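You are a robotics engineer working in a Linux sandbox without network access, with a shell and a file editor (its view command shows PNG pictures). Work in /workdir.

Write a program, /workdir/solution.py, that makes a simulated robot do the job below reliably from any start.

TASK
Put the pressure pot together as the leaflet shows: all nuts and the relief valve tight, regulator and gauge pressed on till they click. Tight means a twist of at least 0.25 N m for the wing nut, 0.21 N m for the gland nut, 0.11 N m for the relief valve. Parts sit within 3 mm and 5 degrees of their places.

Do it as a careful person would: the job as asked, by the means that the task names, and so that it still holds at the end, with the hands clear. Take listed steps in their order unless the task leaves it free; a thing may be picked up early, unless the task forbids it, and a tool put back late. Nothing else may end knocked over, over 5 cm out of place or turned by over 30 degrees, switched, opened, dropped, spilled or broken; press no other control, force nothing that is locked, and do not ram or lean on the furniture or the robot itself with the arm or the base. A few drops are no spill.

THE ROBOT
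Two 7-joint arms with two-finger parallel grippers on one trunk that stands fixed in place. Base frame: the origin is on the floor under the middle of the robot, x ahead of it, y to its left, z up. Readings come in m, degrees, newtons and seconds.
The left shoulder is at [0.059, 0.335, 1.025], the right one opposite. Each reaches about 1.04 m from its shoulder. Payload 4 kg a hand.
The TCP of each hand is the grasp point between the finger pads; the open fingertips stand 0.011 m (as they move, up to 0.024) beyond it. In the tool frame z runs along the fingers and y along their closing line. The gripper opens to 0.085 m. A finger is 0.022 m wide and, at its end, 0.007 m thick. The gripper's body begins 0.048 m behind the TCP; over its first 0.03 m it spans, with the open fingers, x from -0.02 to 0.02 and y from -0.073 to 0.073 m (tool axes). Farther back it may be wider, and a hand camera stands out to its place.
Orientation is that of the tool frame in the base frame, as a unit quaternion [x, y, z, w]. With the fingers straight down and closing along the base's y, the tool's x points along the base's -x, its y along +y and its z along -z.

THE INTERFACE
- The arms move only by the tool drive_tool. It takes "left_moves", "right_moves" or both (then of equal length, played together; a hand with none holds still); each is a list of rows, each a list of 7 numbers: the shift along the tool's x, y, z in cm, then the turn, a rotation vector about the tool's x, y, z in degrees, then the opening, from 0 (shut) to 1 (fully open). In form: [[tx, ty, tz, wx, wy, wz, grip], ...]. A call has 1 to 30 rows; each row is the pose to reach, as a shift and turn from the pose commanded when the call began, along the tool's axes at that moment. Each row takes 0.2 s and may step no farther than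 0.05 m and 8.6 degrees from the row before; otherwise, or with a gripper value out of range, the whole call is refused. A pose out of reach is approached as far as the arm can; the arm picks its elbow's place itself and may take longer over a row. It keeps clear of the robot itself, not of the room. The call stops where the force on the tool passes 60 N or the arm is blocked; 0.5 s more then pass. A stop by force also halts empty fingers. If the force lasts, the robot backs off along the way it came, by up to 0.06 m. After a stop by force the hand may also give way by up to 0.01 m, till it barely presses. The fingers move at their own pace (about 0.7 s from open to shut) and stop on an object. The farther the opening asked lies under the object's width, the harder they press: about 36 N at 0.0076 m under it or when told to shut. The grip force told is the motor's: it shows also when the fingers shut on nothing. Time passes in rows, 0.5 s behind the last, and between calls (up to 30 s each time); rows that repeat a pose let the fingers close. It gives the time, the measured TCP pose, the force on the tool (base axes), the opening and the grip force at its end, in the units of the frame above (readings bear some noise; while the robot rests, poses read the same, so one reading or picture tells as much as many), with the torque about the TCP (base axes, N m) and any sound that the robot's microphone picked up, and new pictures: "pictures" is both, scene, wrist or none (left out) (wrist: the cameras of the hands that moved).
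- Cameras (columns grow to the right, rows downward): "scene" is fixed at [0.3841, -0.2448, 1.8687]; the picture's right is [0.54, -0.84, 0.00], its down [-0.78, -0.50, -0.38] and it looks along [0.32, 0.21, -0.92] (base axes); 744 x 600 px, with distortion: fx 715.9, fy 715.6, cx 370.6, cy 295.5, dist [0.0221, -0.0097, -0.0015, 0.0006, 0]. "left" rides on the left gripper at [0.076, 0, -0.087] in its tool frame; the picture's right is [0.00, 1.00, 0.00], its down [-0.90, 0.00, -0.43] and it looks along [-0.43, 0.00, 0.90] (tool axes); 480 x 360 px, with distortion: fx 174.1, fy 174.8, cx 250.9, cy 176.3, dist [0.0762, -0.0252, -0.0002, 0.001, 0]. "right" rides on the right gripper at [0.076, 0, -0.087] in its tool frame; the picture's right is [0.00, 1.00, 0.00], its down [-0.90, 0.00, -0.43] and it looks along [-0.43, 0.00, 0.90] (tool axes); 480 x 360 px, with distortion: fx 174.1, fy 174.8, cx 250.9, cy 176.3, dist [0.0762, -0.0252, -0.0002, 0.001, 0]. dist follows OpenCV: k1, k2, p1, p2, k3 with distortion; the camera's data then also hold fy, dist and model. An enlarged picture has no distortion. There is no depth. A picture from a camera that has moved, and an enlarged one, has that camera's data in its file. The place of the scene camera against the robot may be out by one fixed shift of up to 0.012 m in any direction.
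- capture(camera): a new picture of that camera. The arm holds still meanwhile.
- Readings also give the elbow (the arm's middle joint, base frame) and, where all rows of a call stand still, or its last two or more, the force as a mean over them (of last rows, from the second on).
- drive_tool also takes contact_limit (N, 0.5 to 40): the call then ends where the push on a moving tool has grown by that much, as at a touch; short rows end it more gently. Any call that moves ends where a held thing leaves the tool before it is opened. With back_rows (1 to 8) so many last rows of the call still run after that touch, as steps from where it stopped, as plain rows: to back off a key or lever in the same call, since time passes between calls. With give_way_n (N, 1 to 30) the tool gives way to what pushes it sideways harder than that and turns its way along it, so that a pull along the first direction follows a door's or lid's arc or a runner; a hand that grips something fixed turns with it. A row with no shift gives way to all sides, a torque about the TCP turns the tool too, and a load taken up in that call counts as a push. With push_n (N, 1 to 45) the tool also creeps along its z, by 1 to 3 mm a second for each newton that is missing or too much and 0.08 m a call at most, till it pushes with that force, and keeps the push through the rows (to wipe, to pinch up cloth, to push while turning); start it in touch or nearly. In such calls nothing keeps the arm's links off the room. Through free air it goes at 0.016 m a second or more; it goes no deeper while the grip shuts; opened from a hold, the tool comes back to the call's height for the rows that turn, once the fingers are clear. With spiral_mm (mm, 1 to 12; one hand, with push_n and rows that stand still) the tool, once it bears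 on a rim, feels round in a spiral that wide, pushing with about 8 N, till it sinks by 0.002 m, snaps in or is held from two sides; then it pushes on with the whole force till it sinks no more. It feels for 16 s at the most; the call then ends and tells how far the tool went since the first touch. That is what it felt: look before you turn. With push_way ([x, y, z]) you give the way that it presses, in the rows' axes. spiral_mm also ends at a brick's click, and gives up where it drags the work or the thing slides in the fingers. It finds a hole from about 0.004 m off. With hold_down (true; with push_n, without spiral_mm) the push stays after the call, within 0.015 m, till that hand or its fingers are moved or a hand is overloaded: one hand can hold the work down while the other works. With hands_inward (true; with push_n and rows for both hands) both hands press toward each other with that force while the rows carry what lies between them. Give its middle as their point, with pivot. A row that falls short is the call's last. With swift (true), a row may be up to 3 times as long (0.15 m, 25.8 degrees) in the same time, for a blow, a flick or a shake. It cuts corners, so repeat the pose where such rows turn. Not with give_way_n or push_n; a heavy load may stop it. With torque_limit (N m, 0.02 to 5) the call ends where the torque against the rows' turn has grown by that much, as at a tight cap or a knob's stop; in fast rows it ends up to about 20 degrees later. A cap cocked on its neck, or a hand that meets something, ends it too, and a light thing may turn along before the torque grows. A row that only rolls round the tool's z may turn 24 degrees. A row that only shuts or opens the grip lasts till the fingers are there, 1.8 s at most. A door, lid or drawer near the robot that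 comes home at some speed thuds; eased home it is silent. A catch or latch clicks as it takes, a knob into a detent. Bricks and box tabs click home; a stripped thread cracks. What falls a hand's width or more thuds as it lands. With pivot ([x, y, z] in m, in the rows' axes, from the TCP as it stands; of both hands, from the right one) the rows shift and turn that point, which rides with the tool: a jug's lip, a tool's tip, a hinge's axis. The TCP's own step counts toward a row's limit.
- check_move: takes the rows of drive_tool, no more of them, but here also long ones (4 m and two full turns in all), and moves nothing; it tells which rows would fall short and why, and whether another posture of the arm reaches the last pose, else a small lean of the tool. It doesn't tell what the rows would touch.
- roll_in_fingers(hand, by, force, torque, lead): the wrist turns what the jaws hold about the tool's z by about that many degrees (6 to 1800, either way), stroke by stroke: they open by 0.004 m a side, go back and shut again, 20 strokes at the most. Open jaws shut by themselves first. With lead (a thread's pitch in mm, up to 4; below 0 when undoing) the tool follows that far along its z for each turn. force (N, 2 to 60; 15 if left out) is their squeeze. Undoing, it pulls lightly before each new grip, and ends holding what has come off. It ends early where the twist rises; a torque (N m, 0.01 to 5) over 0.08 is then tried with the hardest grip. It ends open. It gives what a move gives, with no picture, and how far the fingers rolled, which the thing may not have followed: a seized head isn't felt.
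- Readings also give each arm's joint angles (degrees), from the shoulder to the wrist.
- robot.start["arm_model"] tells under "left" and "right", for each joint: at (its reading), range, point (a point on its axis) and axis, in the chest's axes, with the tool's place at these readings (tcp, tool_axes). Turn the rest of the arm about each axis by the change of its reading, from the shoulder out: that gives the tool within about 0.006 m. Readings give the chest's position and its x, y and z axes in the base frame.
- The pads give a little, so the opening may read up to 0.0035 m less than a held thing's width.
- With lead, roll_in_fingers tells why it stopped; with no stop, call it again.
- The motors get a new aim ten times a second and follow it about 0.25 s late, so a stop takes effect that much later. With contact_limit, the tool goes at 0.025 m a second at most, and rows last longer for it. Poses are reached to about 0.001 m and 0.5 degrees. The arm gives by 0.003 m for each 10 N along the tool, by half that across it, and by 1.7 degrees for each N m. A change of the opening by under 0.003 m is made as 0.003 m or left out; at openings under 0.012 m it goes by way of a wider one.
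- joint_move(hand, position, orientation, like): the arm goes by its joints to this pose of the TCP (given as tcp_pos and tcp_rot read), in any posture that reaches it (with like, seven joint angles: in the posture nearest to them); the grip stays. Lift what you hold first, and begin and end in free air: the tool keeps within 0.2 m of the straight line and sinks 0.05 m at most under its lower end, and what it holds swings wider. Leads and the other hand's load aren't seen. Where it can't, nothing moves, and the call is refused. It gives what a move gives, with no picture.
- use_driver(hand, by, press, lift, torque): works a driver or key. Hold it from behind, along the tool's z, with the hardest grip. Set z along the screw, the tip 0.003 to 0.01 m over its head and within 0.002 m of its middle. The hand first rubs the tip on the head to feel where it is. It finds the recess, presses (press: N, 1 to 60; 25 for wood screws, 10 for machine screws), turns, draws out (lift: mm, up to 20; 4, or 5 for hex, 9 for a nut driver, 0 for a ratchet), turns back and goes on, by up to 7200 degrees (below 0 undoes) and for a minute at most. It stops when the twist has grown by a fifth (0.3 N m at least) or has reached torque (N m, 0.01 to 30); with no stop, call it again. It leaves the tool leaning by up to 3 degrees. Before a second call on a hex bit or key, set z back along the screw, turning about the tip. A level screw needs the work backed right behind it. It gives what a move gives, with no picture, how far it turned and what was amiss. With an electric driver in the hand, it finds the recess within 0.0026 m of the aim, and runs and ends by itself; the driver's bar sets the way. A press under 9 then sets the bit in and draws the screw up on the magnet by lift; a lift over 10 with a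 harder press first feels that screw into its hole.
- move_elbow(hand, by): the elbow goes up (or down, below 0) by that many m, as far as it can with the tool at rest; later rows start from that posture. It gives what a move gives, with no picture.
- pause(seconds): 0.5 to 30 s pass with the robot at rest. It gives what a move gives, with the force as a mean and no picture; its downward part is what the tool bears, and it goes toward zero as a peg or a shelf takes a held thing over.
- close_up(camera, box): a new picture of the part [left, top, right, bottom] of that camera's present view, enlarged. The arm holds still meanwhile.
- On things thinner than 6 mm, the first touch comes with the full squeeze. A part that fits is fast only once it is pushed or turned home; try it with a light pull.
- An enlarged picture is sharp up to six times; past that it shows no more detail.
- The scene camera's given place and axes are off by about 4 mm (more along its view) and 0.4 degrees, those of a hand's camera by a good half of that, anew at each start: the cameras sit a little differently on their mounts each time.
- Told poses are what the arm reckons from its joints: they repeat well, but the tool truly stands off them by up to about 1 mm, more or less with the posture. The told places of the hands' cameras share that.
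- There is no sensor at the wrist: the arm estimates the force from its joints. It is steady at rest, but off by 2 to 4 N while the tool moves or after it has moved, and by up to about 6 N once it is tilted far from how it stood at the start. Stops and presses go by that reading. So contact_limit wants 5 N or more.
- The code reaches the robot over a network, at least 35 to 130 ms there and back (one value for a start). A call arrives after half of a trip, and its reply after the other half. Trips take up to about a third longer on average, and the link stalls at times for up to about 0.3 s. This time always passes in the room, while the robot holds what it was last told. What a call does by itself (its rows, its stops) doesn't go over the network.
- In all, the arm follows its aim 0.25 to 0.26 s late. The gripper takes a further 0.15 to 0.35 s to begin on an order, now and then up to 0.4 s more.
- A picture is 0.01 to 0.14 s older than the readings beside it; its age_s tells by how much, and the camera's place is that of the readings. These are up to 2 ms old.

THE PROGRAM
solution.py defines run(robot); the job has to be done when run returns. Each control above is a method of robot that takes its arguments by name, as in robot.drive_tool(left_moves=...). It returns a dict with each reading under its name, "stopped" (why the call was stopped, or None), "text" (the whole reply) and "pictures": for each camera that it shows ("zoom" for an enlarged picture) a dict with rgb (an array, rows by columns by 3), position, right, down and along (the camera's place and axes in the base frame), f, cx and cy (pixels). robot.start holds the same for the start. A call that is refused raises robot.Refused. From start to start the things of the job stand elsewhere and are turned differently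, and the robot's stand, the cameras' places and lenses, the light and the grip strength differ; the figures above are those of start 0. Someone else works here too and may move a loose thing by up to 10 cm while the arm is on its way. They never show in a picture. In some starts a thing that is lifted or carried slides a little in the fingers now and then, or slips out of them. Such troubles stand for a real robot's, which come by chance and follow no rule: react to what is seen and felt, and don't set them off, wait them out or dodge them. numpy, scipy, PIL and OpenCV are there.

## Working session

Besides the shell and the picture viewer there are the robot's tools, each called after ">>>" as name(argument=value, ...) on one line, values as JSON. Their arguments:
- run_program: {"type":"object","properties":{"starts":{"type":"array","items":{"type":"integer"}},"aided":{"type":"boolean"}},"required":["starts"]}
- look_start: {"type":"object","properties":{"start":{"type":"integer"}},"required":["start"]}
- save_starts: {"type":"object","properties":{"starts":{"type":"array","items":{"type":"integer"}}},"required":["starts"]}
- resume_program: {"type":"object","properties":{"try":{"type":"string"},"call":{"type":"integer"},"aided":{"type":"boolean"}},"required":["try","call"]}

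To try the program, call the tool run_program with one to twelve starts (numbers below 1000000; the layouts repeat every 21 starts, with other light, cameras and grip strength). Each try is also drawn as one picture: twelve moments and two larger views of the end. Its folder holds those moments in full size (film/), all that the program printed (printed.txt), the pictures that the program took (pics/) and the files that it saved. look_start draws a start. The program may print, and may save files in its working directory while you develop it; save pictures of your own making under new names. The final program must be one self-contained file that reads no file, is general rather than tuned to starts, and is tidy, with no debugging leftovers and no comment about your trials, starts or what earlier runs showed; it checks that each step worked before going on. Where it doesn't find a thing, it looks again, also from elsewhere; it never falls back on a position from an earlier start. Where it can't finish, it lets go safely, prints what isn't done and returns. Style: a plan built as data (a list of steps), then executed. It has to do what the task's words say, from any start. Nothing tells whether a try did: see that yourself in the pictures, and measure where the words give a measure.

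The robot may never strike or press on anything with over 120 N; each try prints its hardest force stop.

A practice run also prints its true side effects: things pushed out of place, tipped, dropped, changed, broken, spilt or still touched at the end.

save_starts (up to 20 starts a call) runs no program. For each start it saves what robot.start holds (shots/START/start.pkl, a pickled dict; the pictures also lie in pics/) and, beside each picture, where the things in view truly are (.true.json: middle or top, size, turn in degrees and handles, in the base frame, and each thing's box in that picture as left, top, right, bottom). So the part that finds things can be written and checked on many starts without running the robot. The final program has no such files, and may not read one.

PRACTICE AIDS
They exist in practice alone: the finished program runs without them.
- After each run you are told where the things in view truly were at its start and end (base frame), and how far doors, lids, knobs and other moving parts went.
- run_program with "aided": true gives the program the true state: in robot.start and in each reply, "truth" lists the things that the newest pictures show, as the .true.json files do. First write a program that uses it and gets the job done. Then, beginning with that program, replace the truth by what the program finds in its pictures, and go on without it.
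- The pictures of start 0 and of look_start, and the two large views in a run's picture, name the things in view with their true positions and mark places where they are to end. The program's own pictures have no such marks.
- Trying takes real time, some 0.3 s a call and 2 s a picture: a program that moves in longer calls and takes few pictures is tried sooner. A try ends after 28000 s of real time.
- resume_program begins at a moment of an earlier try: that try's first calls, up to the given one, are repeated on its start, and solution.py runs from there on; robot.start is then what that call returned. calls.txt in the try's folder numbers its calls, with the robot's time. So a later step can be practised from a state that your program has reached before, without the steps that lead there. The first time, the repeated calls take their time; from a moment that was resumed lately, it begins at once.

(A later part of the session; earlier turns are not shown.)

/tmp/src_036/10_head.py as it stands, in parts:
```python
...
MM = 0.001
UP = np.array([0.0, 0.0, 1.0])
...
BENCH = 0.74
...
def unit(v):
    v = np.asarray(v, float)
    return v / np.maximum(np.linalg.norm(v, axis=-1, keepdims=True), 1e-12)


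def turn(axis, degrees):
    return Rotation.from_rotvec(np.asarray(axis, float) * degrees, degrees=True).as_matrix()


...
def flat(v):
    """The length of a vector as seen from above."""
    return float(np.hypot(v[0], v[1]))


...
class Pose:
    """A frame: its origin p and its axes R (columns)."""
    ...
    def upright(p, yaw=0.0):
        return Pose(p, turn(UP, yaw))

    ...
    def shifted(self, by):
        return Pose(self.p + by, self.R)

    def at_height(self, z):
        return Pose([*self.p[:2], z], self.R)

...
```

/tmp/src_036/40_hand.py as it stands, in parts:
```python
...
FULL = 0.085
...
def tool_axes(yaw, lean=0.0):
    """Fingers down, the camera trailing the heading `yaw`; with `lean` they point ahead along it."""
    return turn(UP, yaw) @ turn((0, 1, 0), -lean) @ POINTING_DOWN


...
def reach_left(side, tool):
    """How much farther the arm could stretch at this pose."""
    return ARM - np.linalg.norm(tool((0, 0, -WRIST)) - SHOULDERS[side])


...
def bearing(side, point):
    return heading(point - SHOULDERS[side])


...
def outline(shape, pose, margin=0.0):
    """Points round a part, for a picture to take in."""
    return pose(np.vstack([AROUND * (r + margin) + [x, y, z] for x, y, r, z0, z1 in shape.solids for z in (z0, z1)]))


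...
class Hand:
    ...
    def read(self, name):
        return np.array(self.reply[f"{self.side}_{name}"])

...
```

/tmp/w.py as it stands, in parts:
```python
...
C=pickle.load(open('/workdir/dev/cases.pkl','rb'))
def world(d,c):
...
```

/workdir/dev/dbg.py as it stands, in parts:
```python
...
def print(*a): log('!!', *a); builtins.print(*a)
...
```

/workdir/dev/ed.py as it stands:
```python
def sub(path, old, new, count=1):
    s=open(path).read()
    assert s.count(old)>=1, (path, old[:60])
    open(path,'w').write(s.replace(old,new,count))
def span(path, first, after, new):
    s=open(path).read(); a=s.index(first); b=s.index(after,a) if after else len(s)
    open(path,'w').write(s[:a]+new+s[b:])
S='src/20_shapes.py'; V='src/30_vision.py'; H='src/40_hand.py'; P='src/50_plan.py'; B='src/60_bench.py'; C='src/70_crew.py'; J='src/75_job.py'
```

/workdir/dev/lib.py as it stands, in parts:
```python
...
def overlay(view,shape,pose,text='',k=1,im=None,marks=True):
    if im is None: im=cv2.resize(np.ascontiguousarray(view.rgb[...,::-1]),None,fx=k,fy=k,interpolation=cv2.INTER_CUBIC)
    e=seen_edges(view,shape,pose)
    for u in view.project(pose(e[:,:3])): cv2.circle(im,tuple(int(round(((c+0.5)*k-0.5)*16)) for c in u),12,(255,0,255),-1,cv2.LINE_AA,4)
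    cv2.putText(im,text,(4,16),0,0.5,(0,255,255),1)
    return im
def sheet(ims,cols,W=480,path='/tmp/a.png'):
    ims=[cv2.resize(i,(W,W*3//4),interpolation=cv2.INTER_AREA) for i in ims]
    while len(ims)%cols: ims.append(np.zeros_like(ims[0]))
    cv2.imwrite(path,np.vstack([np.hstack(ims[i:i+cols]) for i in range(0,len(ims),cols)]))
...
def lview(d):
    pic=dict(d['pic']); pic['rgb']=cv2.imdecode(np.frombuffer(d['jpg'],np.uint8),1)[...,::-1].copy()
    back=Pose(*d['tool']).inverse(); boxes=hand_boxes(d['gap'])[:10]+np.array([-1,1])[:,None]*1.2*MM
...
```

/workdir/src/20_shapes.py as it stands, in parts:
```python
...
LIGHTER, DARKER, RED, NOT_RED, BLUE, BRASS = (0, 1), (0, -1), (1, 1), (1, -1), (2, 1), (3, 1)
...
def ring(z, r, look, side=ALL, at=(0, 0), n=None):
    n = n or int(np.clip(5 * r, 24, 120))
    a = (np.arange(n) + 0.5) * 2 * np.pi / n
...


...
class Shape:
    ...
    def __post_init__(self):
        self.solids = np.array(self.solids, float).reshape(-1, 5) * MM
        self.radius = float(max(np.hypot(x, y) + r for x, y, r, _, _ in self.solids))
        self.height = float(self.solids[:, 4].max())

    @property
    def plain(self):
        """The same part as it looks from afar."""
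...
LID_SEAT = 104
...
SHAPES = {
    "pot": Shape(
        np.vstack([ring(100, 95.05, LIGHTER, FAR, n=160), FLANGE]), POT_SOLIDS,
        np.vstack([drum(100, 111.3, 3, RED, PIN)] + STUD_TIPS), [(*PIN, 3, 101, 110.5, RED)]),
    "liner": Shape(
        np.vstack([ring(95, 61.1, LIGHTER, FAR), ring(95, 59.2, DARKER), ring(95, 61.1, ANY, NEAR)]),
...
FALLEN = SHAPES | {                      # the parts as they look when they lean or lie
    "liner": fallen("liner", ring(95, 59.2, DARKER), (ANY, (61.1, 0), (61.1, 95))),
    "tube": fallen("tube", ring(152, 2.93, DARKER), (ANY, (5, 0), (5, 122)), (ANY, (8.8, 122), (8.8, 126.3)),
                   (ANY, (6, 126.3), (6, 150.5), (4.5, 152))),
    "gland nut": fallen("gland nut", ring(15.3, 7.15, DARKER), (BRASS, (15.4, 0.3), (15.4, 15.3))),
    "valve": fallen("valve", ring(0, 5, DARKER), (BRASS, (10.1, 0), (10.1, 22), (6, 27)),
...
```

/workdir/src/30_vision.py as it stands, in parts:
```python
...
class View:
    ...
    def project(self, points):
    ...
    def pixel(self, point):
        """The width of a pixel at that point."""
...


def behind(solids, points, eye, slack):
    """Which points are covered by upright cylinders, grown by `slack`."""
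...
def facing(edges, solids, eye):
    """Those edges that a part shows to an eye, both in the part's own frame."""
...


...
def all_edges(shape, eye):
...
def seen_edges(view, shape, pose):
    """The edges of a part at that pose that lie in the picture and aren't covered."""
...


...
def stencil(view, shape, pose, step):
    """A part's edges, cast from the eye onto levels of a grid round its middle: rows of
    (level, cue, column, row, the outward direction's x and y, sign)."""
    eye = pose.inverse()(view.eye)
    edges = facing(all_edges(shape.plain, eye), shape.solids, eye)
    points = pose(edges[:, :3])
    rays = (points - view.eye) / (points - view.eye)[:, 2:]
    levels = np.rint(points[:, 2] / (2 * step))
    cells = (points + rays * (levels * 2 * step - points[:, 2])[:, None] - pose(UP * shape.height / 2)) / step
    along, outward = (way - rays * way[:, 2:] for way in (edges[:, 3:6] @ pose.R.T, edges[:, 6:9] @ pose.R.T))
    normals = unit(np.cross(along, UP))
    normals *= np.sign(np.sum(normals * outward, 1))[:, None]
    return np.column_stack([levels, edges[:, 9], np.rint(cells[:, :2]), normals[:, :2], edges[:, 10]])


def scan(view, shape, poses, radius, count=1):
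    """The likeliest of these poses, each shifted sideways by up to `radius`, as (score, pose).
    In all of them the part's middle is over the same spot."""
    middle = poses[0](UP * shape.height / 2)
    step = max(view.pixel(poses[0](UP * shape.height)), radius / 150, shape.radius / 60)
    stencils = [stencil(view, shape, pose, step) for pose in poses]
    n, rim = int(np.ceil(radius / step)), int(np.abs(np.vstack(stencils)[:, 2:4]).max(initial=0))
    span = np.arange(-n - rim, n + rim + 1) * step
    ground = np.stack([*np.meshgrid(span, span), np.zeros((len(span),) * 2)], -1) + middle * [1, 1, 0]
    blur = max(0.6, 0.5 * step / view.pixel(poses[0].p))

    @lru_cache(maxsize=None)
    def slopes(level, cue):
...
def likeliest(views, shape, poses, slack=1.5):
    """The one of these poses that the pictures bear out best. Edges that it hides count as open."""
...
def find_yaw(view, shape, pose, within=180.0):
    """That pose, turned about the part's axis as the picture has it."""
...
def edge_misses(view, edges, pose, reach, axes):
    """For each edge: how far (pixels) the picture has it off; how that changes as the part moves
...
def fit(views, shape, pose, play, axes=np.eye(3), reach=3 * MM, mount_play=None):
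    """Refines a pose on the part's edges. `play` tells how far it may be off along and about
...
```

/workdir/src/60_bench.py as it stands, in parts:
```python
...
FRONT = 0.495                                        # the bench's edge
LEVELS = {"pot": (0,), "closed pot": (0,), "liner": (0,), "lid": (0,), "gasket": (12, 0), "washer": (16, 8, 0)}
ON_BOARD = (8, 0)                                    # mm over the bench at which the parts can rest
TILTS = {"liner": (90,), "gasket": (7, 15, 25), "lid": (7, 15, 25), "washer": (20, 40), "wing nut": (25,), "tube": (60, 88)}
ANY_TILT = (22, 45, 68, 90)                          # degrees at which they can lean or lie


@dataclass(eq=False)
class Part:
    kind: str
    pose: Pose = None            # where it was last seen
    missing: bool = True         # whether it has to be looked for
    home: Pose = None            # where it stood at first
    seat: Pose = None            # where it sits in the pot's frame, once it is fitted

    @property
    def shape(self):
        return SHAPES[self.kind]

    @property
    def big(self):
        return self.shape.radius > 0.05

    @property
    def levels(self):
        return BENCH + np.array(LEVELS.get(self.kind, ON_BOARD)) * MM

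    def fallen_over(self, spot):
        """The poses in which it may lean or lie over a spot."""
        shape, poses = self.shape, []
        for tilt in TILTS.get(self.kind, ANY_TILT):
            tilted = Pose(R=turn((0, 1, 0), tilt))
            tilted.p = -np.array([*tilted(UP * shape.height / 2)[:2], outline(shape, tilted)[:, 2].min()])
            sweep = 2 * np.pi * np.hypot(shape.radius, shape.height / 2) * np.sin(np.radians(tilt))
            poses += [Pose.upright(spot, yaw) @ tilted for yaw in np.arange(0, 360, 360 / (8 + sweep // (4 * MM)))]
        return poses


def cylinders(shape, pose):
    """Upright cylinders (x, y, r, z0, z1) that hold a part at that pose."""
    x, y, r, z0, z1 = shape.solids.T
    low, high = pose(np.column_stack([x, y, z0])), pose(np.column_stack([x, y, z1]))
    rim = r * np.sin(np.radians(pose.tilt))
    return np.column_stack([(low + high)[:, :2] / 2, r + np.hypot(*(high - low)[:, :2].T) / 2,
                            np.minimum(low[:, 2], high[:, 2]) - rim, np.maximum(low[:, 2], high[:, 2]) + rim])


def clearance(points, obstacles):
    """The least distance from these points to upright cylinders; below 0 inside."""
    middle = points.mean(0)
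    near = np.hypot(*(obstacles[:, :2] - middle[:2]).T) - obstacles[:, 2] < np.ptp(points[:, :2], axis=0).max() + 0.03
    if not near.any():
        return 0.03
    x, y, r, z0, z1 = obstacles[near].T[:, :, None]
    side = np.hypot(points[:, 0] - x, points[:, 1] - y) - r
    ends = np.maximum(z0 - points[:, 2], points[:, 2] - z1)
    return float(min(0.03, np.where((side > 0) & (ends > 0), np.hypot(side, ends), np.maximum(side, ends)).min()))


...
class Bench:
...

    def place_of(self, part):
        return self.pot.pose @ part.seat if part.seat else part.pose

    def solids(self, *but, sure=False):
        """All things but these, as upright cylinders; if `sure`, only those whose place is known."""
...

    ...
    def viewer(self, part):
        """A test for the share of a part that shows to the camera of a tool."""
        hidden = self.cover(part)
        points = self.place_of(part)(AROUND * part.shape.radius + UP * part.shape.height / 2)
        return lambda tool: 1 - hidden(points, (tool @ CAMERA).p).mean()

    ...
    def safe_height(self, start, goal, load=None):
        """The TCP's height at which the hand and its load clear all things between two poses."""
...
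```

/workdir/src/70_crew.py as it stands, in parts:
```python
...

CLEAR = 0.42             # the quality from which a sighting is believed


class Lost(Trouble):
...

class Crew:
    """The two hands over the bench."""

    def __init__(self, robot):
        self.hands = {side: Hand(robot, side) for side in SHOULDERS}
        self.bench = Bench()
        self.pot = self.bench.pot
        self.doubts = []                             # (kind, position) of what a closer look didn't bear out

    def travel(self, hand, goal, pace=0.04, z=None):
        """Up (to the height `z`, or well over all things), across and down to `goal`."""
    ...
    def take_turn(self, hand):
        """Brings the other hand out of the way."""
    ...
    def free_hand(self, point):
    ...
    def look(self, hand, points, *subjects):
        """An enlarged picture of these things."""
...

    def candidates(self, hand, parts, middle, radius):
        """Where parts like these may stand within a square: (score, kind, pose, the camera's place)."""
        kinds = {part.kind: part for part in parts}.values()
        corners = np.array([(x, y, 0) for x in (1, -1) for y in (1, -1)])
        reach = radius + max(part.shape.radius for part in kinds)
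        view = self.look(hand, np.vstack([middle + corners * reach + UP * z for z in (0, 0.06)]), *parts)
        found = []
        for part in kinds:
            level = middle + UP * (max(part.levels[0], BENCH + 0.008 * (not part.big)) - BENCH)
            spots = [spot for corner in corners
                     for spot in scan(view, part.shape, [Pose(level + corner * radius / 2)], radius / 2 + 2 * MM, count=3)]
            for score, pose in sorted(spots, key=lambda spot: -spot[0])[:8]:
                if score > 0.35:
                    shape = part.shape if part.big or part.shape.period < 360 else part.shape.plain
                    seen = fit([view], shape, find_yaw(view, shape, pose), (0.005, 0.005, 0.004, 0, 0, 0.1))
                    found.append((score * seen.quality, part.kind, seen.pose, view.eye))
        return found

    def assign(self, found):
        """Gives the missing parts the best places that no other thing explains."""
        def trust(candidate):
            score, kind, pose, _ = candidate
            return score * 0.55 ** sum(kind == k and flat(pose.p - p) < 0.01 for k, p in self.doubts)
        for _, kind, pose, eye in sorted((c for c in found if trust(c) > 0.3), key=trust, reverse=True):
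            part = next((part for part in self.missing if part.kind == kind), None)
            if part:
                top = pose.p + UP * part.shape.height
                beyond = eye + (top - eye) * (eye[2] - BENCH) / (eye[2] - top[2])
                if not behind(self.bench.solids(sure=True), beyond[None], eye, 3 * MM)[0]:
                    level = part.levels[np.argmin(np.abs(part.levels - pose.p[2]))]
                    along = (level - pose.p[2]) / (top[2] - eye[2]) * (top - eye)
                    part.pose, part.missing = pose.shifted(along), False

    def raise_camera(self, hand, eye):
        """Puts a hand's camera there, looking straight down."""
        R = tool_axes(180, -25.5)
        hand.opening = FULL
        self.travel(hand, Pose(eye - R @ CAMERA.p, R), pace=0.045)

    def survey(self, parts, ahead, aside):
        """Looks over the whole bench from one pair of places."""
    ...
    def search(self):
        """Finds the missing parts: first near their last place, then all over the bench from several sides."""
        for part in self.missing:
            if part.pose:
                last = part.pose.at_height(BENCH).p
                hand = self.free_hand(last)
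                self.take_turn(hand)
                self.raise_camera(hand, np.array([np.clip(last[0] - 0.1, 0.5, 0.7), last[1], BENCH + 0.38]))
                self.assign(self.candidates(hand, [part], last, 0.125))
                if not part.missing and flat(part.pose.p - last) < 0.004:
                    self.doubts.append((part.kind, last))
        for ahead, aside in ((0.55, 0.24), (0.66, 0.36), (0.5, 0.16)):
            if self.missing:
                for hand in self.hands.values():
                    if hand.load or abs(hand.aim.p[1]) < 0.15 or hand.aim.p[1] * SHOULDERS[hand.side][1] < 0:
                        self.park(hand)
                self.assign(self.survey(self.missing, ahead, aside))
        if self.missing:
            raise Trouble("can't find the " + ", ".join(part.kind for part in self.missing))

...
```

```bash
cd /workdir; cat > /tmp/e3.py <<'E'
exec(open('dev/ed.py').read())
# ---- vision
sub(V,'''    edges = facing(all_edges(shape.plain, eye), shape.solids, eye)
    points = pose(edges[:, :3])
    rays''','''    edges = facing(all_edges(shape.plain, eye), shape.solids, eye)
    edges = edges[::1 + len(edges) // 70 * (pose.tilt > 1)]
    points = pose(edges[:, :3])
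    rays''')
sub(V,"radius / 150, shape.radius / 60)","radius / 150, shape.radius / 60, 1.8 * MM * bool(shape.profiles))")
sub(S,'''        self.height = float(self.solids[:, 4].max())
''','''        self.height = float(self.solids[:, 4].max())
        self.middle = UP * self.height / 2
        self.extent = float(np.hypot(self.radius, self.height / 2))
''')
sub(V,"- pose(UP * shape.height / 2)) / step","- pose(shape.middle)) / step")
sub(V,"middle = poses[0](UP * shape.height / 2)","middle = poses[0](shape.middle)")
# ---- bench
span(B,'LEVELS = {','def cylinders','''LEVELS = {"pot": (0,), "closed pot": (0,), "liner": (0,), "lid": (0,), "gasket": (12, 0), "washer": (16, 8, 0)}
ON_BOARD = (8, 0)                                    # mm over the bench at which the parts can rest
DECKS = {"pot": 102, "closed pot": LID_SEAT + 6}     # and on the pot
TILTS = {"liner": (90,), "gasket": (7, 15, 25), "lid": (7, 15, 25), "washer": (20, 40), "wing nut": (25,), "tube": (60, 88)}
ANY_TILT = (22, 45, 68, 90)                          # degrees at which they can lean or lie
UPRIGHT = 6                                          # degrees of tilt that don't count


@dataclass(eq=False)
class Part:
    kind: str
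    pose: Pose = None            # where it was last seen
    missing: bool = True         # whether it has to be looked for
    home: Pose = None            # where it stood at first
    seat: Pose = None            # where it sits in the pot's frame, once it is fitted

    @property
    def shape(self):
        return SHAPES[self.kind]

    @property
    def big(self):
        return self.shape.radius > 0.05

    @property
    def levels(self):
        return BENCH + np.array(LEVELS.get(self.kind, ON_BOARD)) * MM

    @property
    def tilts(self):
        return TILTS.get(self.kind, ANY_TILT)

    def resting(self, spot, R):
        """Its pose at rest over a spot, with these axes."""
        return Pose(spot - [*(R @ self.shape.middle)[:2], outline(self.shape, Pose(R=R))[:, 2].min()], R)

    def fallen(self, spot, tilts):
        """The poses in which it may lean or lie over a spot."""
        poses = []
        for tilt in tilts:
            tilted = self.resting(np.zeros(3), turn((0, 1, 0), tilt))
            count = 1 if tilt == 0 else 8 + int(2 * np.pi * self.shape.extent * np.sin(np.radians(tilt)) / (4 * MM))
            poses += [Pose.upright(spot, yaw) @ tilted for yaw in np.arange(count) * 360 / count]
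        return poses


''')
span(B,'def cylinders','def clearance','''def cylinders(shape, pose):
    """Upright cylinders (x, y, r, z0, z1) that hold a part at that pose."""
    pieces = [(x, y, r, a, b) for x, y, r, z0, z1 in shape.solids
              for cuts in [np.linspace(z0, z1, 2 + int((z1 - z0) * flat(pose.R[:, 2]) / r))] for a, b in zip(cuts, cuts[1:])]
    x, y, r, z0, z1 = np.transpose(pieces)
    low, high = pose(np.column_stack([x, y, z0])), pose(np.column_stack([x, y, z1]))
    rim = r * flat(pose.R[:, 2])
    return np.column_stack([(low + high)[:, :2] / 2, r + np.hypot(*(high - low)[:, :2].T) / 2,
                            np.minimum(low[:, 2], high[:, 2]) - rim, np.maximum(low[:, 2], high[:, 2]) + rim])


''')
sub(B,'''    def place_of(self, part):
''','''    @property
    def deck(self):
        """The middle of the pot's top."""
        return self.pot.pose.at_height(BENCH + DECKS[self.pot.kind] * MM).p

    def place_of(self, part):
''')
sub(B,"AROUND * part.shape.radius + UP * part.shape.height / 2)","AROUND * part.shape.radius + part.shape.middle)")
# ---- crew
span(C,'    def candidates','    def raise_camera','''    def candidates(self, hand, parts, middle, radius):
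        """Where parts like these may be within a square. Those that have got lost may lean or lie."""
        kinds = {part.kind: part for part in parts}.values()
        reach = radius + max(part.shape.radius for part in kinds)
        view = self.look(hand, np.vstack([middle + CORNERS * reach + UP * z for z in (0, 0.06)]), *parts)
        found = []
        for part in kinds:
            level = middle + UP * (max(part.levels[0], BENCH + 0.008 * (not part.big)) - BENCH)
            spots, spread = (middle + UP * 0.004 if part.home else level) + CORNERS * radius / 2, radius / 2 + 2 * MM
            trials = [(part.shape, [Pose(spot)]) for spot in spots]
            trials += [(FALLEN[part.kind], part.fallen(spot, part.tilts)) for spot in spots if part.home]
            hits = [(*hit, shape) for shape, poses in trials for hit in scan(view, shape, poses, spread, count=3)]
            for score, pose, shape in sorted(hits, key=lambda hit: -hit[0])[:12 if part.home else 8]:
                if score > 0.35:
                    shape = shape if part.big or shape.period < 360 else shape.plain
                    sway = 0.1 * (pose.tilt > 1)
                    seen = fit([view], shape, find_yaw(view, shape, pose), (0.005, 0.005, 0.004, sway, sway, 0.1))
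                    found.append(Candidate(score * seen.quality, part.kind, seen.pose, view.eye))
        return found

    def explained(self, candidate):
        """Whether a known thing lies on the line of sight to it."""
        eye, pose = candidate.eye, candidate.pose
        top = candidate.middle + UP * SHAPES[candidate.kind].height / 2 * pose.R[2, 2]
        beyond = eye + (top - eye) * (eye[2] - pose.p[2] - 4 * MM) / (eye[2] - top[2])
        return behind(self.bench.solids(sure=True), beyond[None], eye, 3 * MM)[0]

    def taken(self, kind, middle):
        """Whether a known part of that kind has its middle there."""
        return any(flat(self.bench.place_of(other)(other.shape.middle) - middle) < 0.008
                   for other in self.bench.parts if other.kind == kind and self.bench.place_of(other) and not other.missing)

    def assign(self, found):
        """Gives the missing parts the best places that no other thing explains; lost ones after a closer look."""
        for candidate in sorted(found, key=lambda candidate: -candidate.score):
            part = next((part for part in self.missing if part.kind == candidate.kind and not part.home), None)
            if part and candidate.score > 0.3 and not self.explained(candidate):
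                pose, sight = candidate.pose, candidate.pose(UP * part.shape.height) - candidate.eye
                level = part.levels[np.argmin(np.abs(part.levels - pose.p[2]))]
                part.pose, part.missing = pose.shifted(sight * (level - pose.p[2]) / sight[2]), False

        def trust(candidate):
            doubts = sum(candidate.kind == other.kind and flat(candidate.middle - other.middle) < 0.012 for other in self.doubts)
            return candidate.score * 0.5 ** (doubts + self.explained(candidate)) * (not self.taken(candidate.kind, candidate.middle))
        for part in [part for part in self.missing if part.home]:
            for _ in range(3):
                best = max((candidate for candidate in found if candidate.kind == part.kind), key=trust, default=None)
                if not best or trust(best) < 0.17 or self.examine(part, best.pose):
                    break
                self.doubts.append(best)

    def examine(self, part, guess):
        """Looks from three sides where a lost part seems to be. True if it is there, and then has its pose."""
        middle, views = guess(part.shape.middle), []
        hand = self.free_hand(middle)
        self.take_turn(hand)
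        hand.opening, part.pose = FULL, guess
        for lean in range(0, 60, 10):
            R = tool_axes(bearing(hand.side, middle) + 180, -lean)
            tool = Pose(middle - R[:, 2] * (0.05 + part.shape.extent), R)
            tool = tool.at_height(max(tool.p[2], self.bench.safe_height(tool, tool)))
            if reach_left(hand.side, tool) > 0:
                break
        vantages = self.bench.vantages(hand.side, part, tool, overhead=False)
        for vantage in vantages[:1] + vantages[3:5]:
            self.travel(hand, vantage)
            views.append(self.look(hand, outline(part.shape, guess, 0.015), part))
        seen = make_out(views, part)
        if seen.quality > CLEAR and not self.taken(part.kind, seen.pose(part.shape.middle)):
            part.pose, part.missing = seen.pose, False
        return not part.missing

''')
sub(C,'''class Crew:''','''@dataclass
class Candidate:
    """Where a picture from that eye seems to show a part."""
    score: float
    kind: str
    pose: Pose
    eye: np.ndarray

    @property
    def middle(self):
        return self.pose(SHAPES[self.kind].middle)


def make_out(views, part):
    """How a part stands, leans or lies about where it was seen, from several pictures."""
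    shape, sightings = FALLEN[part.kind], []
    spot = np.array([*part.pose(shape.middle)[:2], outline(shape, part.pose)[:, 2].min()])
    for view, tilt in product(views, (0, *part.tilts)):
        pose = find_yaw(view, shape, scan(view, shape, part.fallen(spot, [tilt]), 0.02)[0][1])
        sight = unit(view.eye - pose(shape.middle))
        guess = likeliest(views, shape, [pose.shifted(sight * along * MM) for along in range(-20, 21, 2)], 3)
        sightings.append(fit(views, shape, guess, (0.005, 0.005, 0.005, 0.2, 0.2, 0.1), reach=(6 if part.big else 3) * MM))
    seen = max(sightings, key=lambda seen: seen.quality)
    if seen.pose.tilt < UPRIGHT:
        seen.pose = find_yaw(views[0], part.shape, Pose.upright(seen.pose.p, seen.pose.yaw))
    return seen


class Crew:''')
sub(C,"self.doubts = []                             # (kind, position) of what a closer look didn't bear out","self.doubts = []                             # the candidates that a closer look didn't bear out")
sub(C,'''CLEAR = 0.42             # the quality from which a sighting is believed
''','''CLEAR = 0.42             # the quality from which a sighting is believed
CORNERS = np.array([(x, y, 0) for x in (1, -1) for y in (1, -1)])
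''')
span(C,'        for part in self.missing:\n            if part.pose:','        for ahead, aside in','''        for part in self.missing:
            if part.pose:
                last = part.pose.at_height(BENCH).p
                hand = self.free_hand(last)
                self.take_turn(hand)
                self.raise_camera(hand, np.array([np.clip(last[0] - 0.1, 0.5, 0.7), last[1], BENCH + 0.38]))
                self.assign(self.candidates(hand, [part], last, 0.125))
            if part.missing and part.home and not self.pot.missing:
                hand = self.free_hand(self.bench.deck)
                self.take_turn(hand)
                self.raise_camera(hand, self.bench.deck + (-0.04, 0, 0.3))
                self.assign([candidate for candidate in self.candidates(hand, [part], self.bench.deck, 0.095)
                             if flat(candidate.middle - self.bench.deck) < 0.1])
''')
E
python3 /tmp/e3.py
cat > /tmp/m.py <<'E'
exec(open('/tmp/w.py').read().split('def one')[0])
def one(i):
    c=C[i]; part=Part(c['kind']); tc=np.array(c['t']['centre']); t0=time.time()
    if not c['close']: return '%d none'%i,None
    V=[world(d,c)[0] for d in c['close']]
    part.pose=part.resting(np.array([tc[0]+0.004,tc[1]-0.005,(BENCH+0.11 if tc[2]>0.84 else BENCH)+0.005]),turn((0,1,0),c['t']['tilt']))
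    s=make_out(V,part); sh=FALLEN[part.kind]
    return '%2d %-9s t%2d | q%.2f t%.0f d%s %.0fs'%(i,c['kind'],c['t']['tilt'],s.quality,s.pose.tilt,np.round((s.pose(sh.middle)-tc)*1000,1),time.time()-t0),overlay(V[0],sh,s.pose,'%d q%.2f'%(i,s.quality),k=1)
if __name__=='__main__':
    with Pool(2) as p: R=p.map(one,[int(a) for a in sys.argv[1:]] or range(len(C)),chunksize=1)
    print('\n'.join(r[0] for r in R)); sheet([r[1] for r in R if r[1] is not None][:12],4,400)
E
export OMP_NUM_THREADS=1 OPENBLAS_NUM_THREADS=1; time python3 /tmp/m.py 8 43 48 23 44 13 24 14 36 10 21 53 32 55 0 1 4 6 9 12 20 34 35 40 45 49 52 42 11
```

```text
 8 wing nut  t27 | q0.71 t28 d[-0.7 -0.8 -0.7] 5s
43 gland nut t18 | q0.70 t19 d[0.4 0.6 0.2] 6s
48 washer    t12 | q0.92 t12 d[-0.1 -0.5  2.1] 7s
23 valve     t90 | q0.55 t84 d[ 0.5  0.1 -0.6] 8s
44 valve     t90 | q0.57 t86 d[-0.2  1.1 -0.7] 8s
13 gauge     t63 | q0.53 t63 d[-0.4  0.5 -0.9] 10s
24 gauge     t90 | q0.51 t90 d[ 0.1 -0.8 -0.6] 10s
14 regulator t90 | q0.52 t90 d[ 5.5 -1.1  2. ] 12s
36 regulator t90 | q0.53 t87 d[ 5.1 -2.8  3. ] 13s
10 tube      t88 | q0.71 t87 d[ 0.2 -0.6 -1.1] 9s
21 tube      t88 | q0.61 t87 d[-17.6 -27.    0.4] 9s
53 tube      t88 | q0.51 t89 d[3.6 2.1 1.8] 9s
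32 tube      t88 | q0.62 t87 d[ 2.6 -0.2  1.3] 10s
55 valve     t90 | q0.58 t86 d[-0.4 -0.5  0.3] 8s
 0 washer    t 0 | q0.74 t0 d[-1.1  0.1  0.1] 12s
 1 washer    t 0 | q0.85 t0 d[-0.4  0.5  0.3] 7s
 4 washer    t 1 | q0.80 t0 d[ 0.3  0.5 -0.4] 11s
 6 washer    t 0 | q0.92 t0 d[-0.1 -0.1 -0.7] 8s
 9 wing nut  t 0 | q0.84 t0 d[ 0.4  0.6 -1.3] 5s
12 valve     t 1 | q0.54 t0 d[ 0.1  0.4 -0.8] 8s
20 wing nut  t90 | q0.78 t0 d[ 23.6 -25.2   2.5] 5s
34 valve     t 0 | q0.68 t0 d[0.1 0.3 0.5] 9s
35 gauge     t 0 | q0.06 t93 d[-28.9 -16.1  -9.7] 11s
40 wing nut  t 0 | q0.63 t0 d[-0.  -0.2 -0.1] 6s
45 gauge     t 0 | q0.90 t0 d[-0.6  0.7  0.4] 12s
49 washer    t 0 | q0.86 t0 d[ 0.5 -0.1  1.7] 7s
52 wing nut  t 0 | q0.63 t0 d[ 0.4 -0.5  0.2] 6s
42 tube      t 0 | q0.89 t0 d[-0.1  1.2  0.3] 10s
11 gland nut t 0 | q0.80 t0 d[-0.4  0.1 -0.6] 6s
real	2m6.559s
user	3m54.497s
sys	0m10.548s
```

View /tmp/a.png

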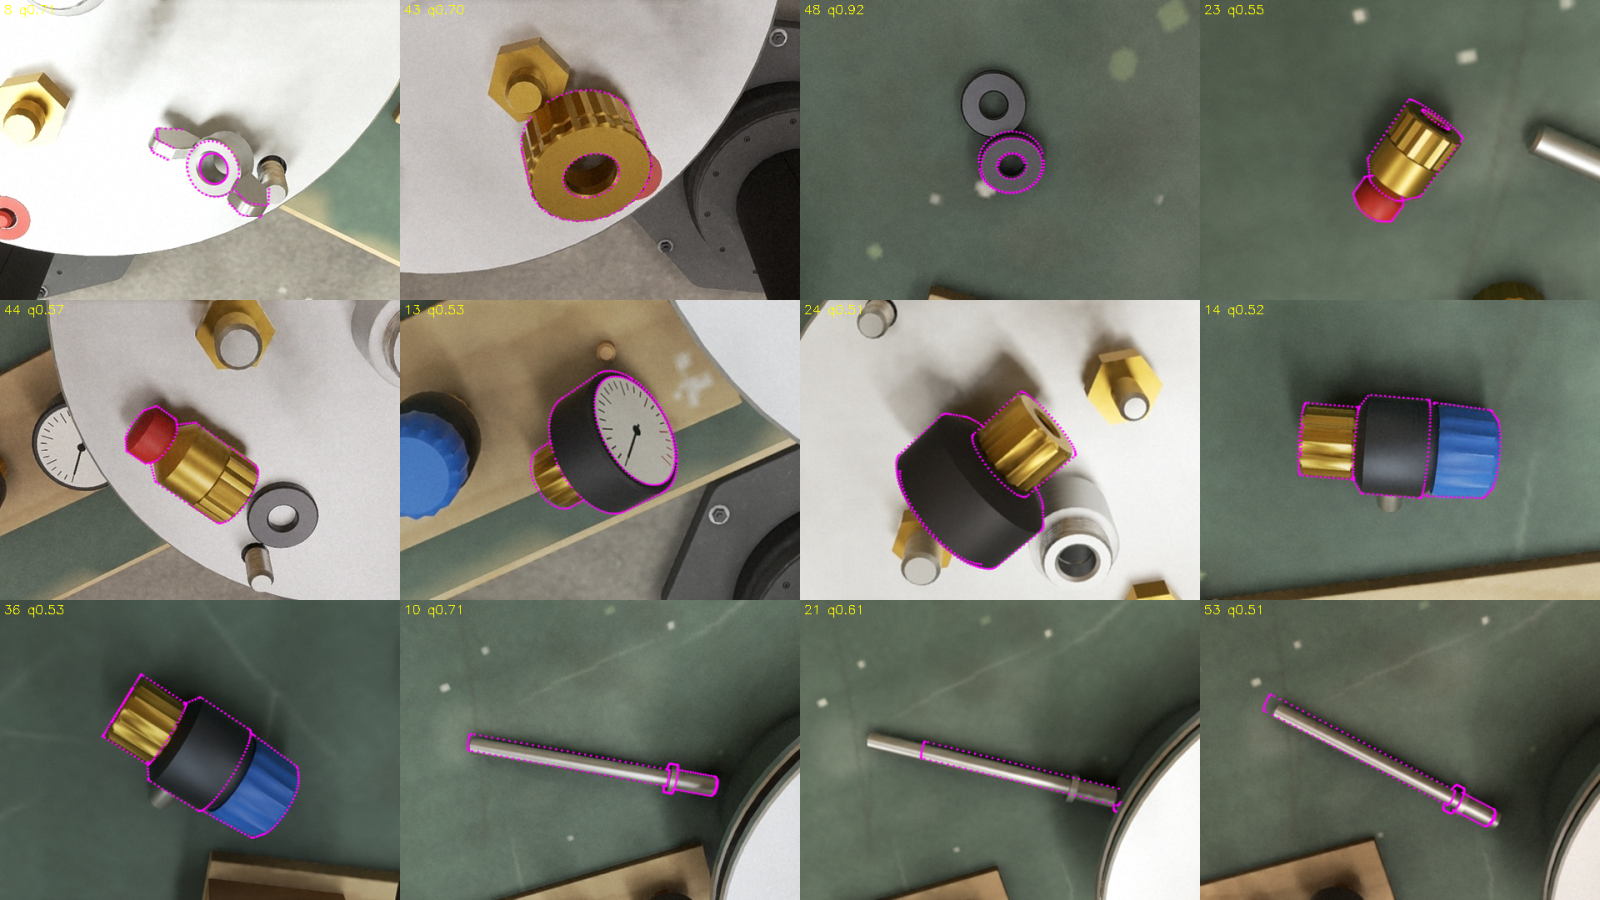

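```bash
cd /workdir; cat > /tmp/r.py <<'E'
exec(open('/tmp/w.py').read().split('def one')[0])
def prep(i):
    c=C[i]; part=Part(c['kind']); tc=np.array(c['t']['centre'])
    V=[world(d,c)[0] for d in c['close']]
    part.pose=part.resting(np.array([tc[0],tc[1],(BENCH+0.11 if tc[2]>0.84 else BENCH)]),turn((0,1,0),c['t']['tilt']))
    return V,make_out(V,part).pose
def job(a):
    kind,ids=a; D=[list(prep(i)) for i in ids]; sh=FALLEN[kind]
    prof=[[p[0]]+[list(map(float,c)) for c in p[1:]] for p in sh.profiles]
    def make(): return Shape(sh.body,sh.solids/MM,profiles=prof)
    def sc(): 
        s=make(); out=0
        for V,p in D:
            for v in V:
                e=seen_edges(v,s,p); miss,_,clear,pix=edge_misses(v,e,p,1.2*MM,np.eye(3)); out+=np.mean(clear/(1+(miss*pix/(0.3*MM))**2))
        return out/len(D)/3
    for it,d in enumerate((0.8,0.5,0.5,0.3,0.2)):
        best=sc()
        for p in prof:
            for k in range(1,len(p)):
                for j in (0,1):
                    for sg in (1,-1):
                        p[k][j]+=sg*d
                        ok=all(b[1]>a[1]+0.3 for a,b in zip(p[1:],p[2:])); n=sc() if ok else 0
                        if n>best+0.0005: best=n; break
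                        p[k][j]-=sg*d
        for x in D:
            f=fit(x[0],make(),x[1],(0.005,0.005,0.005,0.2,0.2,0.1),reach=2*MM); x[1]=f.pose
            if it==4: print(kind,'q%.2f t%.1f'%(f.quality,f.pose.tilt))
    print(kind,round(best,2),[[p[0]]+[tuple(np.round(c,1).tolist()) for c in p[1:]] for p in prof],flush=True)
with Pool(2) as p: p.map(job,[('valve',(23,44,55,34,12)),('regulator',(14,36)),('gauge',(13,24,45))],chunksize=1)
E
export OMP_NUM_THREADS=1 OPENBLAS_NUM_THREADS=1; time python3 /tmp/r.py
cat > /tmp/c.py <<'E'
exec(open('/tmp/w.py').read().split('def one')[0])
ims=[lview(d).rgb[...,::-1].copy() for d in C[35]['close']]
for i in (53,21):
    v=lview(C[i]['close'][1]); ims.append(v.rgb[...,::-1].copy())
    if i==53: ims.append(cv2.cvtColor(np.clip(128+v.cues[1]*600,0,255).astype(np.uint8),cv2.COLOR_GRAY2BGR))
sheet(ims,3,480)
E
python3 /tmp/c.py
```

```text
regulator q0.76 t90.2
regulator q0.74 t90.7
regulator 0.66 [[(3, 1), (10.0, 0.0), (10.2, 15.5)], [(0, -1), (11.0, 15.7), (14.9, 18.8), (14.2, 37.0)], [(2, 1), (13.5, 39.0), (13.5, 55.2), (10.3, 58.0)]]
valve q0.72 t90.8
valve q0.70 t91.6
valve q0.77 t91.0
valve q0.76 t0.1
valve q0.65 t1.2
valve 0.62 [[(3, 1), (9.9, 0.5), (9.6, 22.0), (5.2, 26.0)], [(1, 1), (6.0, 26.0), (7.5, 28.6), (7.5, 34.0), (4.7, 36.0)]]
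gauge q0.60 t62.9
gauge q0.75 t90.3
gauge q0.93 t0.2
gauge 0.69 [[(3, 1), (10.2, 0.8), (10.2, 17.0)], [(0, -1), (15.7, 18.3), (20.5, 20.3), (20.3, 36.2), (19.2, 37.3)]]
real	1m11.139s
user	2m0.765s
sys	0m0.198s
```

View /tmp/a.png

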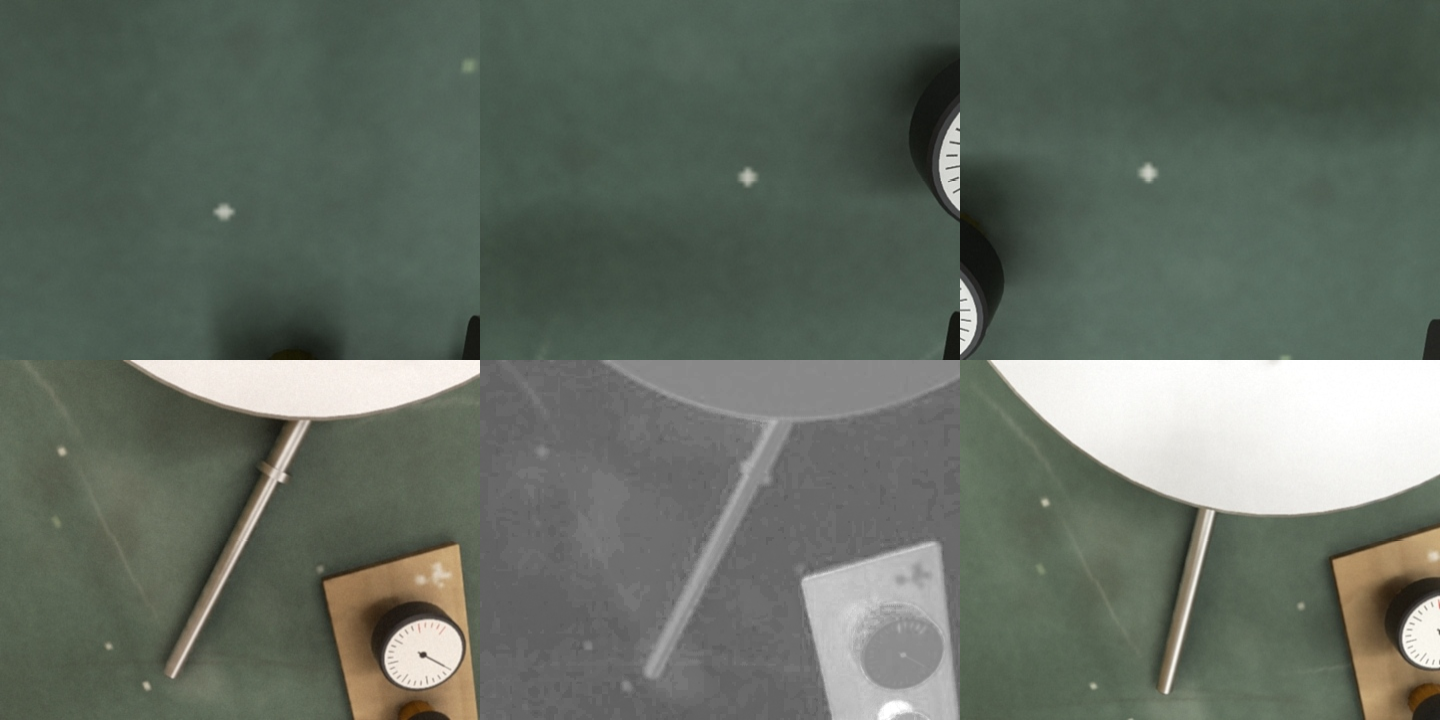

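```bash
cd /workdir; cat > /tmp/e4.py <<'E'
exec(open('dev/ed.py').read())
span(S,'    "tube": fallen(','}\n','''    "tube": fallen("tube", ring(152, 2.93, DARKER), (RED, (5, 0), (5, 60)), (RED, (5, 60), (5, 122)), (RED, (8.8, 122), (8.8, 126.3)),
                   (RED, (6, 126.3), (6, 150.5), (4.5, 152))),
    "gland nut": fallen("gland nut", ring(15.3, 7.15, DARKER), (BRASS, (15.4, 0.3), (15.4, 15.3))),
    "valve": fallen("valve", ring(0, 5, DARKER), (BRASS, (9.9, 0.5), (9.7, 22), (5.2, 26)),
                    (RED, (6, 26), (7.5, 28.6), (7.5, 34), (4.7, 36))),
    "regulator": fallen("regulator", ring(0, 6, DARKER), (BRASS, (10.1, 0), (10.1, 15.5)),
                        (DARKER, (11, 15.7), (14.9, 18.8), (14.4, 37)), (BLUE, (13.5, 39), (13.5, 55.2), (10.3, 58))),
    "gauge": fallen("gauge", ring(37.3, 17.97, LIGHTER), (BRASS, (10.2, 0.5), (10.2, 17)),
                    (DARKER, (15.7, 18.3), (20.5, 20.3), (20.3, 36.2), (19.2, 37.3))),
''')
sub(S,'(RED, (5, 0), (5, 60)), (RED, (5, 60), (5, 122)),','(RED, (5, 0), (5, 122)),')
sub(C,'''    seen = max(sightings, key=lambda seen: seen.quality)
    if seen.pose.tilt''','''    best = likeliest(views, shape, [seen.pose for seen in sightings])
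    seen = next(seen for seen in sightings if seen.pose is best)
    if seen.pose.tilt''')
E
python3 /tmp/e4.py; export OMP_NUM_THREADS=1 OPENBLAS_NUM_THREADS=1; time python3 /tmp/m.py 10 21 53 32 42 23 14 13 8 43 48 24
cat > /tmp/w2.py <<'E'
exec(open('/tmp/w.py').read().split('def one')[0])
def one(i):
    c=C[i]; d=c['wide'][0]; v,S,pot=world(d,c); part=Part(c['kind'],home=Pose()); tc=np.array(c['t']['centre']); t0=time.time()
    cr=Crew.__new__(Crew); cr.look=lambda *a: v
    if tc[2]>0.84: found=cr.candidates(None,[part],pot.p+UP*0.11,0.095)
    else: found=cr.candidates(None,[part],np.array([*tc[:2],BENCH])+[0.03,-0.02,0],0.125)
    found.sort(key=lambda f:-f.score)
    near=lambda f: flat(f.middle-tc)<0.015
    T=[f for f in found if near(f)]; F=[f for f in found if not near(f)]
    s=lambda f:'%.2f t%2.0f z%3.0f d%.0f'%(f.score,f.pose.tilt,(f.middle[2]-BENCH)*1000,flat(f.middle-tc)*1000)
    return '%2d %-9s t%2d z%3.0f | true %s | false %s %.0fs'%(i,c['kind'],c['t']['tilt'],(tc[2]-BENCH)*1000,s(T[0]) if T else '-',s(F[0]) if F else '-',time.time()-t0)
with Pool(2) as p: print('\n'.join(p.map(one,[int(a) for a in sys.argv[1:]],chunksize=1)))
E
time python3 /tmp/w2.py 10 21 32 53 14 46 13 24 23 44 8 9 45 52 43
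```

```text
10 tube      t88 | q0.32 t85 d[-0.6 -0.8  1.1] 7s
21 tube      t88 | q0.35 t89 d[-19.5 -28.    2.3] 7s
53 tube      t88 | q0.33 t88 d[-0.9 -0.7  0.9] 8s
32 tube      t88 | q0.31 t88 d[ 0.2 -0.3 -0.5] 8s
42 tube      t 0 | q0.27 t0 d[-2.3 -0.1  0.5] 8s
23 valve     t90 | q0.71 t91 d[0.5 0.2 0.7] 8s
14 regulator t90 | q0.69 t90 d[ 5.4 -1.5  2.6] 11s
13 gauge     t63 | q0.60 t63 d[-0.4  0.6 -0.7] 10s
 8 wing nut  t27 | q0.71 t28 d[-0.7 -0.7 -0.8] 5s
43 gland nut t18 | q0.70 t19 d[0.4 0.6 0.2] 6s
48 washer    t12 | q0.92 t12 d[-0.1 -0.5  2.1] 7s
24 gauge     t90 | q0.72 t90 d[ 0.4 -1.  -0.3] 11s
10 tube      t88 z  7 | true 0.16 t63 z 41 d9 | false 0.21 t64 z 43 d26 7s
21 tube      t88 z  7 | true 0.23 t65 z 40 d8 | false 0.36 t 0 z 80 d90 8s
32 tube      t88 z  7 | true 0.16 t87 z 12 d1 | false 0.12 t88 z 11 d76 7s
53 tube      t88 z  7 | true 0.13 t88 z 12 d1 | false 0.38 t 0 z 80 d114 8s
14 regulator t90 z 12 | true 0.77 t80 z 16 d6 | false 0.34 t24 z 37 d146 6s
46 regulator t90 z 12 | true 0.83 t92 z 17 d8 | false 0.23 t26 z 35 d32 6s
13 gauge     t63 z 26 | true 0.47 t60 z 22 d1 | false 0.24 t47 z 23 d58 3s
24 gauge     t90 z131 | true 0.32 t92 z125 d2 | false 0.20 t90 z134 d141 4s
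23 valve     t90 z 10 | true 0.80 t74 z 14 d1 | false 0.22 t15 z 25 d75 3s
44 valve     t90 z120 | true 0.66 t90 z118 d1 | false 0.37 t17 z132 d80 3s
 8 wing nut  t27 z123 | true 0.53 t23 z127 d1 | false 0.45 t26 z126 d67 3s
 9 wing nut  t 0 z 18 | true 0.91 t 0 z 14 d0 | false 0.89 t 0 z 13 d83 2s
45 gauge     t 0 z132 | true 0.95 t 0 z134 d1 | false 0.21 t91 z134 d158 4s
52 wing nut  t 0 z120 | true 0.47 t26 z127 d1 | false 0.58 t 0 z124 d105 3s
43 gland nut t18 z122 | true 0.61 t 0 z124 d2 | false 0.24 t93 z128 d16 2s
real	0m51.002s
user	1m32.939s
sys	0m1.562s

real	0m35.561s
user	1m4.991s
sys	0m3.297s
```

```bash
cd /workdir; cat > /tmp/c.py <<'E'
exec(open('/tmp/w.py').read().split('def one')[0])
for i in (10,53,32):
    c=C[i]; part=Part('tube'); tc=np.array(c['t']['centre']); V=[world(d,c)[0] for d in c['close']]
    part.pose=part.resting(np.array([*tc[:2],BENCH]),turn((0,1,0),88)); p=make_out(V,part).pose
    for v in V[:2]+[world(c['wide'][0],c)[0]]:
        side=unit(np.cross(p.R[:,2],v.eye-p(UP*0.04))); y=np.arange(-9,9.1,1)
        P=p(np.outer(np.arange(10,70,2),UP)*MM)[:,None]+y[:,None]*MM*side; uv=v.project(P)
        for k in (0,1,2): print(i,'px%.2f'%(v.pixel(p.p)*1000),k,' '.join('%4.0f'%x for x in (lambda a:(a-a[0])*100)(map_coordinates(v.cues[k],[uv[...,1],uv[...,0]],order=1).mean(0))))
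E
python3 /tmp/c.py
```

```text
10 px0.51 0    0   -9  -21  -31  -12   15   22   24   26   43   46   43   42   16    8    9    9   10   11
10 px0.51 1    0    0    0   -0    3    5    7    8    8    6    5    5    5    4    1   -1   -1   -1   -1
10 px0.51 2    0   -0   -1   -2   -4   -5   -8  -10   -8   -3   -1   -0   -1   -2   -1    2    2    2    2
10 px0.58 0    0   -4   -8  -14  -19   -1   13   17   18   24   34   46   46   18    1   -3   -2   -1    0
10 px0.58 1    0    0    1    1    1    5    7    9    9    9    7    6    6    6    5    2   -1   -1   -1
10 px0.58 2    0   -0   -0   -0   -3   -6   -9  -11  -12   -9   -5   -2   -1   -4   -5   -1    1    2    2
10 px0.88 0    0   -2   -4   -2    3    7   20   32   33   30   23    4  -10  -13  -12  -10   -8   -6   -5
10 px0.88 1    0    0    1    3    5    6    6    6    5    5    5    4    2    1   -0   -1   -1   -1   -1
10 px0.88 2    0   -0   -2   -4   -6   -6   -3   -1   -1   -1   -1   -2   -2   -1    0    1    2    2    2
53 px0.49 0    0   -6  -14  -23   -8    7   15   21   31   52   52   51   51   20    8    8    9   10   12
53 px0.49 1    0    0    0    1    3    6    8    9    7    5    4    4    4    4    2   -1   -1   -1   -1
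53 px0.49 2    0   -0   -0   -2   -4   -8  -11  -11   -7   -1    0    1    1   -2   -1    1    2    2    2
53 px0.57 0    0   -5   -9  -14   -8   11   19   23   27   32   39   53   41   14    3    1    2    3    4
53 px0.57 1    0    0    0    0    2    5    6    8    8    8    6    5    5    5    3    0   -1   -1   -1
53 px0.57 2    0   -0   -0   -2   -4   -5   -7   -9   -9   -6   -3    0   -1   -4   -3    0    2    2    2
53 px0.88 0    0   -2   -5   -7   -7   -2    3   13   30   38   37   38   28    4  -11  -11   -9   -8   -6
53 px0.88 1    0   -0    0    1    3    6    7    7    6    5    5    4    4    4    3    2    1   -0   -1
53 px0.88 2    0    0   -0   -2   -5   -8   -8   -6   -3   -1   -0    0   -0   -3   -3   -2   -0    1    1
32 px0.53 0    0   -6  -16  -26  -19    1   12   17   19   30   41   44   34   13    7    7    8    9   10
32 px0.53 1    0    0    0   -1    1    4    5    7    7    6    5    5    4    3    1   -1   -1   -1   -1
32 px0.53 2    0   -0   -1   -1   -2   -5   -7   -9   -8   -5   -2   -1   -1   -1    0    1    2    2    2
32 px0.56 0    0   -2   -5   -9    2    9   11   16   32   42   44   30    7   -2   -5   -4   -2    1    3
32 px0.56 1    0    0    0    1    5    7    9    8    6    6    5    5    3    2    0   -0   -0   -1   -1
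32 px0.56 2    0    0   -0   -2   -6  -10  -12   -9   -4   -2   -1   -1   -2   -1    0    1    1    2    2
32 px0.88 0    0   -0   -1   -1    3    9   10   25   42   46   43   27    2   -9  -11  -10   -8   -5   -2
32 px0.88 1    0    1    1    2    4    6    7    7    6    6    6    5    4    1    1    0   -0    0    0
32 px0.88 2    0   -0   -1   -1   -4   -6   -6   -4   -2   -1   -1   -1   -1    0    0    0    1    1    1
```

```bash
cd /workdir; cat > /tmp/e5.py <<'E'
exec(open('dev/ed.py').read())
span(S,'    "tube": fallen(','    "gland nut": fallen','''    "tube": fallen("tube", ring(152, 2.93, DARKER), (LIGHTER, (4.5, 0.3), (4.5, 122)), (LIGHTER, (8.3, 122), (8.3, 126.3)),
                   (LIGHTER, (5.5, 126.3), (5.5, 150.5), (4.5, 151.7))),
''')
E
python3 /tmp/e5.py; export OMP_NUM_THREADS=1 OPENBLAS_NUM_THREADS=1; python3 /tmp/m.py 10 21 53 32 42;  python3 /tmp/w2.py 10 21 32 53
```

```text
10 tube      t88 | q0.60 t88 d[ 0.2 -0.6  0.6] 7s
21 tube      t88 | q0.62 t88 d[0.8 0.2 1.3] 8s
53 tube      t88 | q0.59 t88 d[-0.6 -0.9 -0.2] 8s
32 tube      t88 | q0.48 t88 d[ 0.8 -0.3 -0.5] 9s
42 tube      t 0 | q0.27 t0 d[-6.  13.1 22.1] 7s
10 tube      t88 z  7 | true - | false 0.39 t90 z  9 d37 7s
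21 tube      t88 z  7 | true 0.46 t92 z  5 d2 | false 0.51 t89 z 11 d25 8s
32 tube      t88 z  7 | true 0.18 t85 z 17 d0 | false 0.24 t89 z 10 d78 8s
53 tube      t88 z  7 | true 0.25 t92 z  4 d2 | false 0.38 t 0 z 80 d114 9s
```

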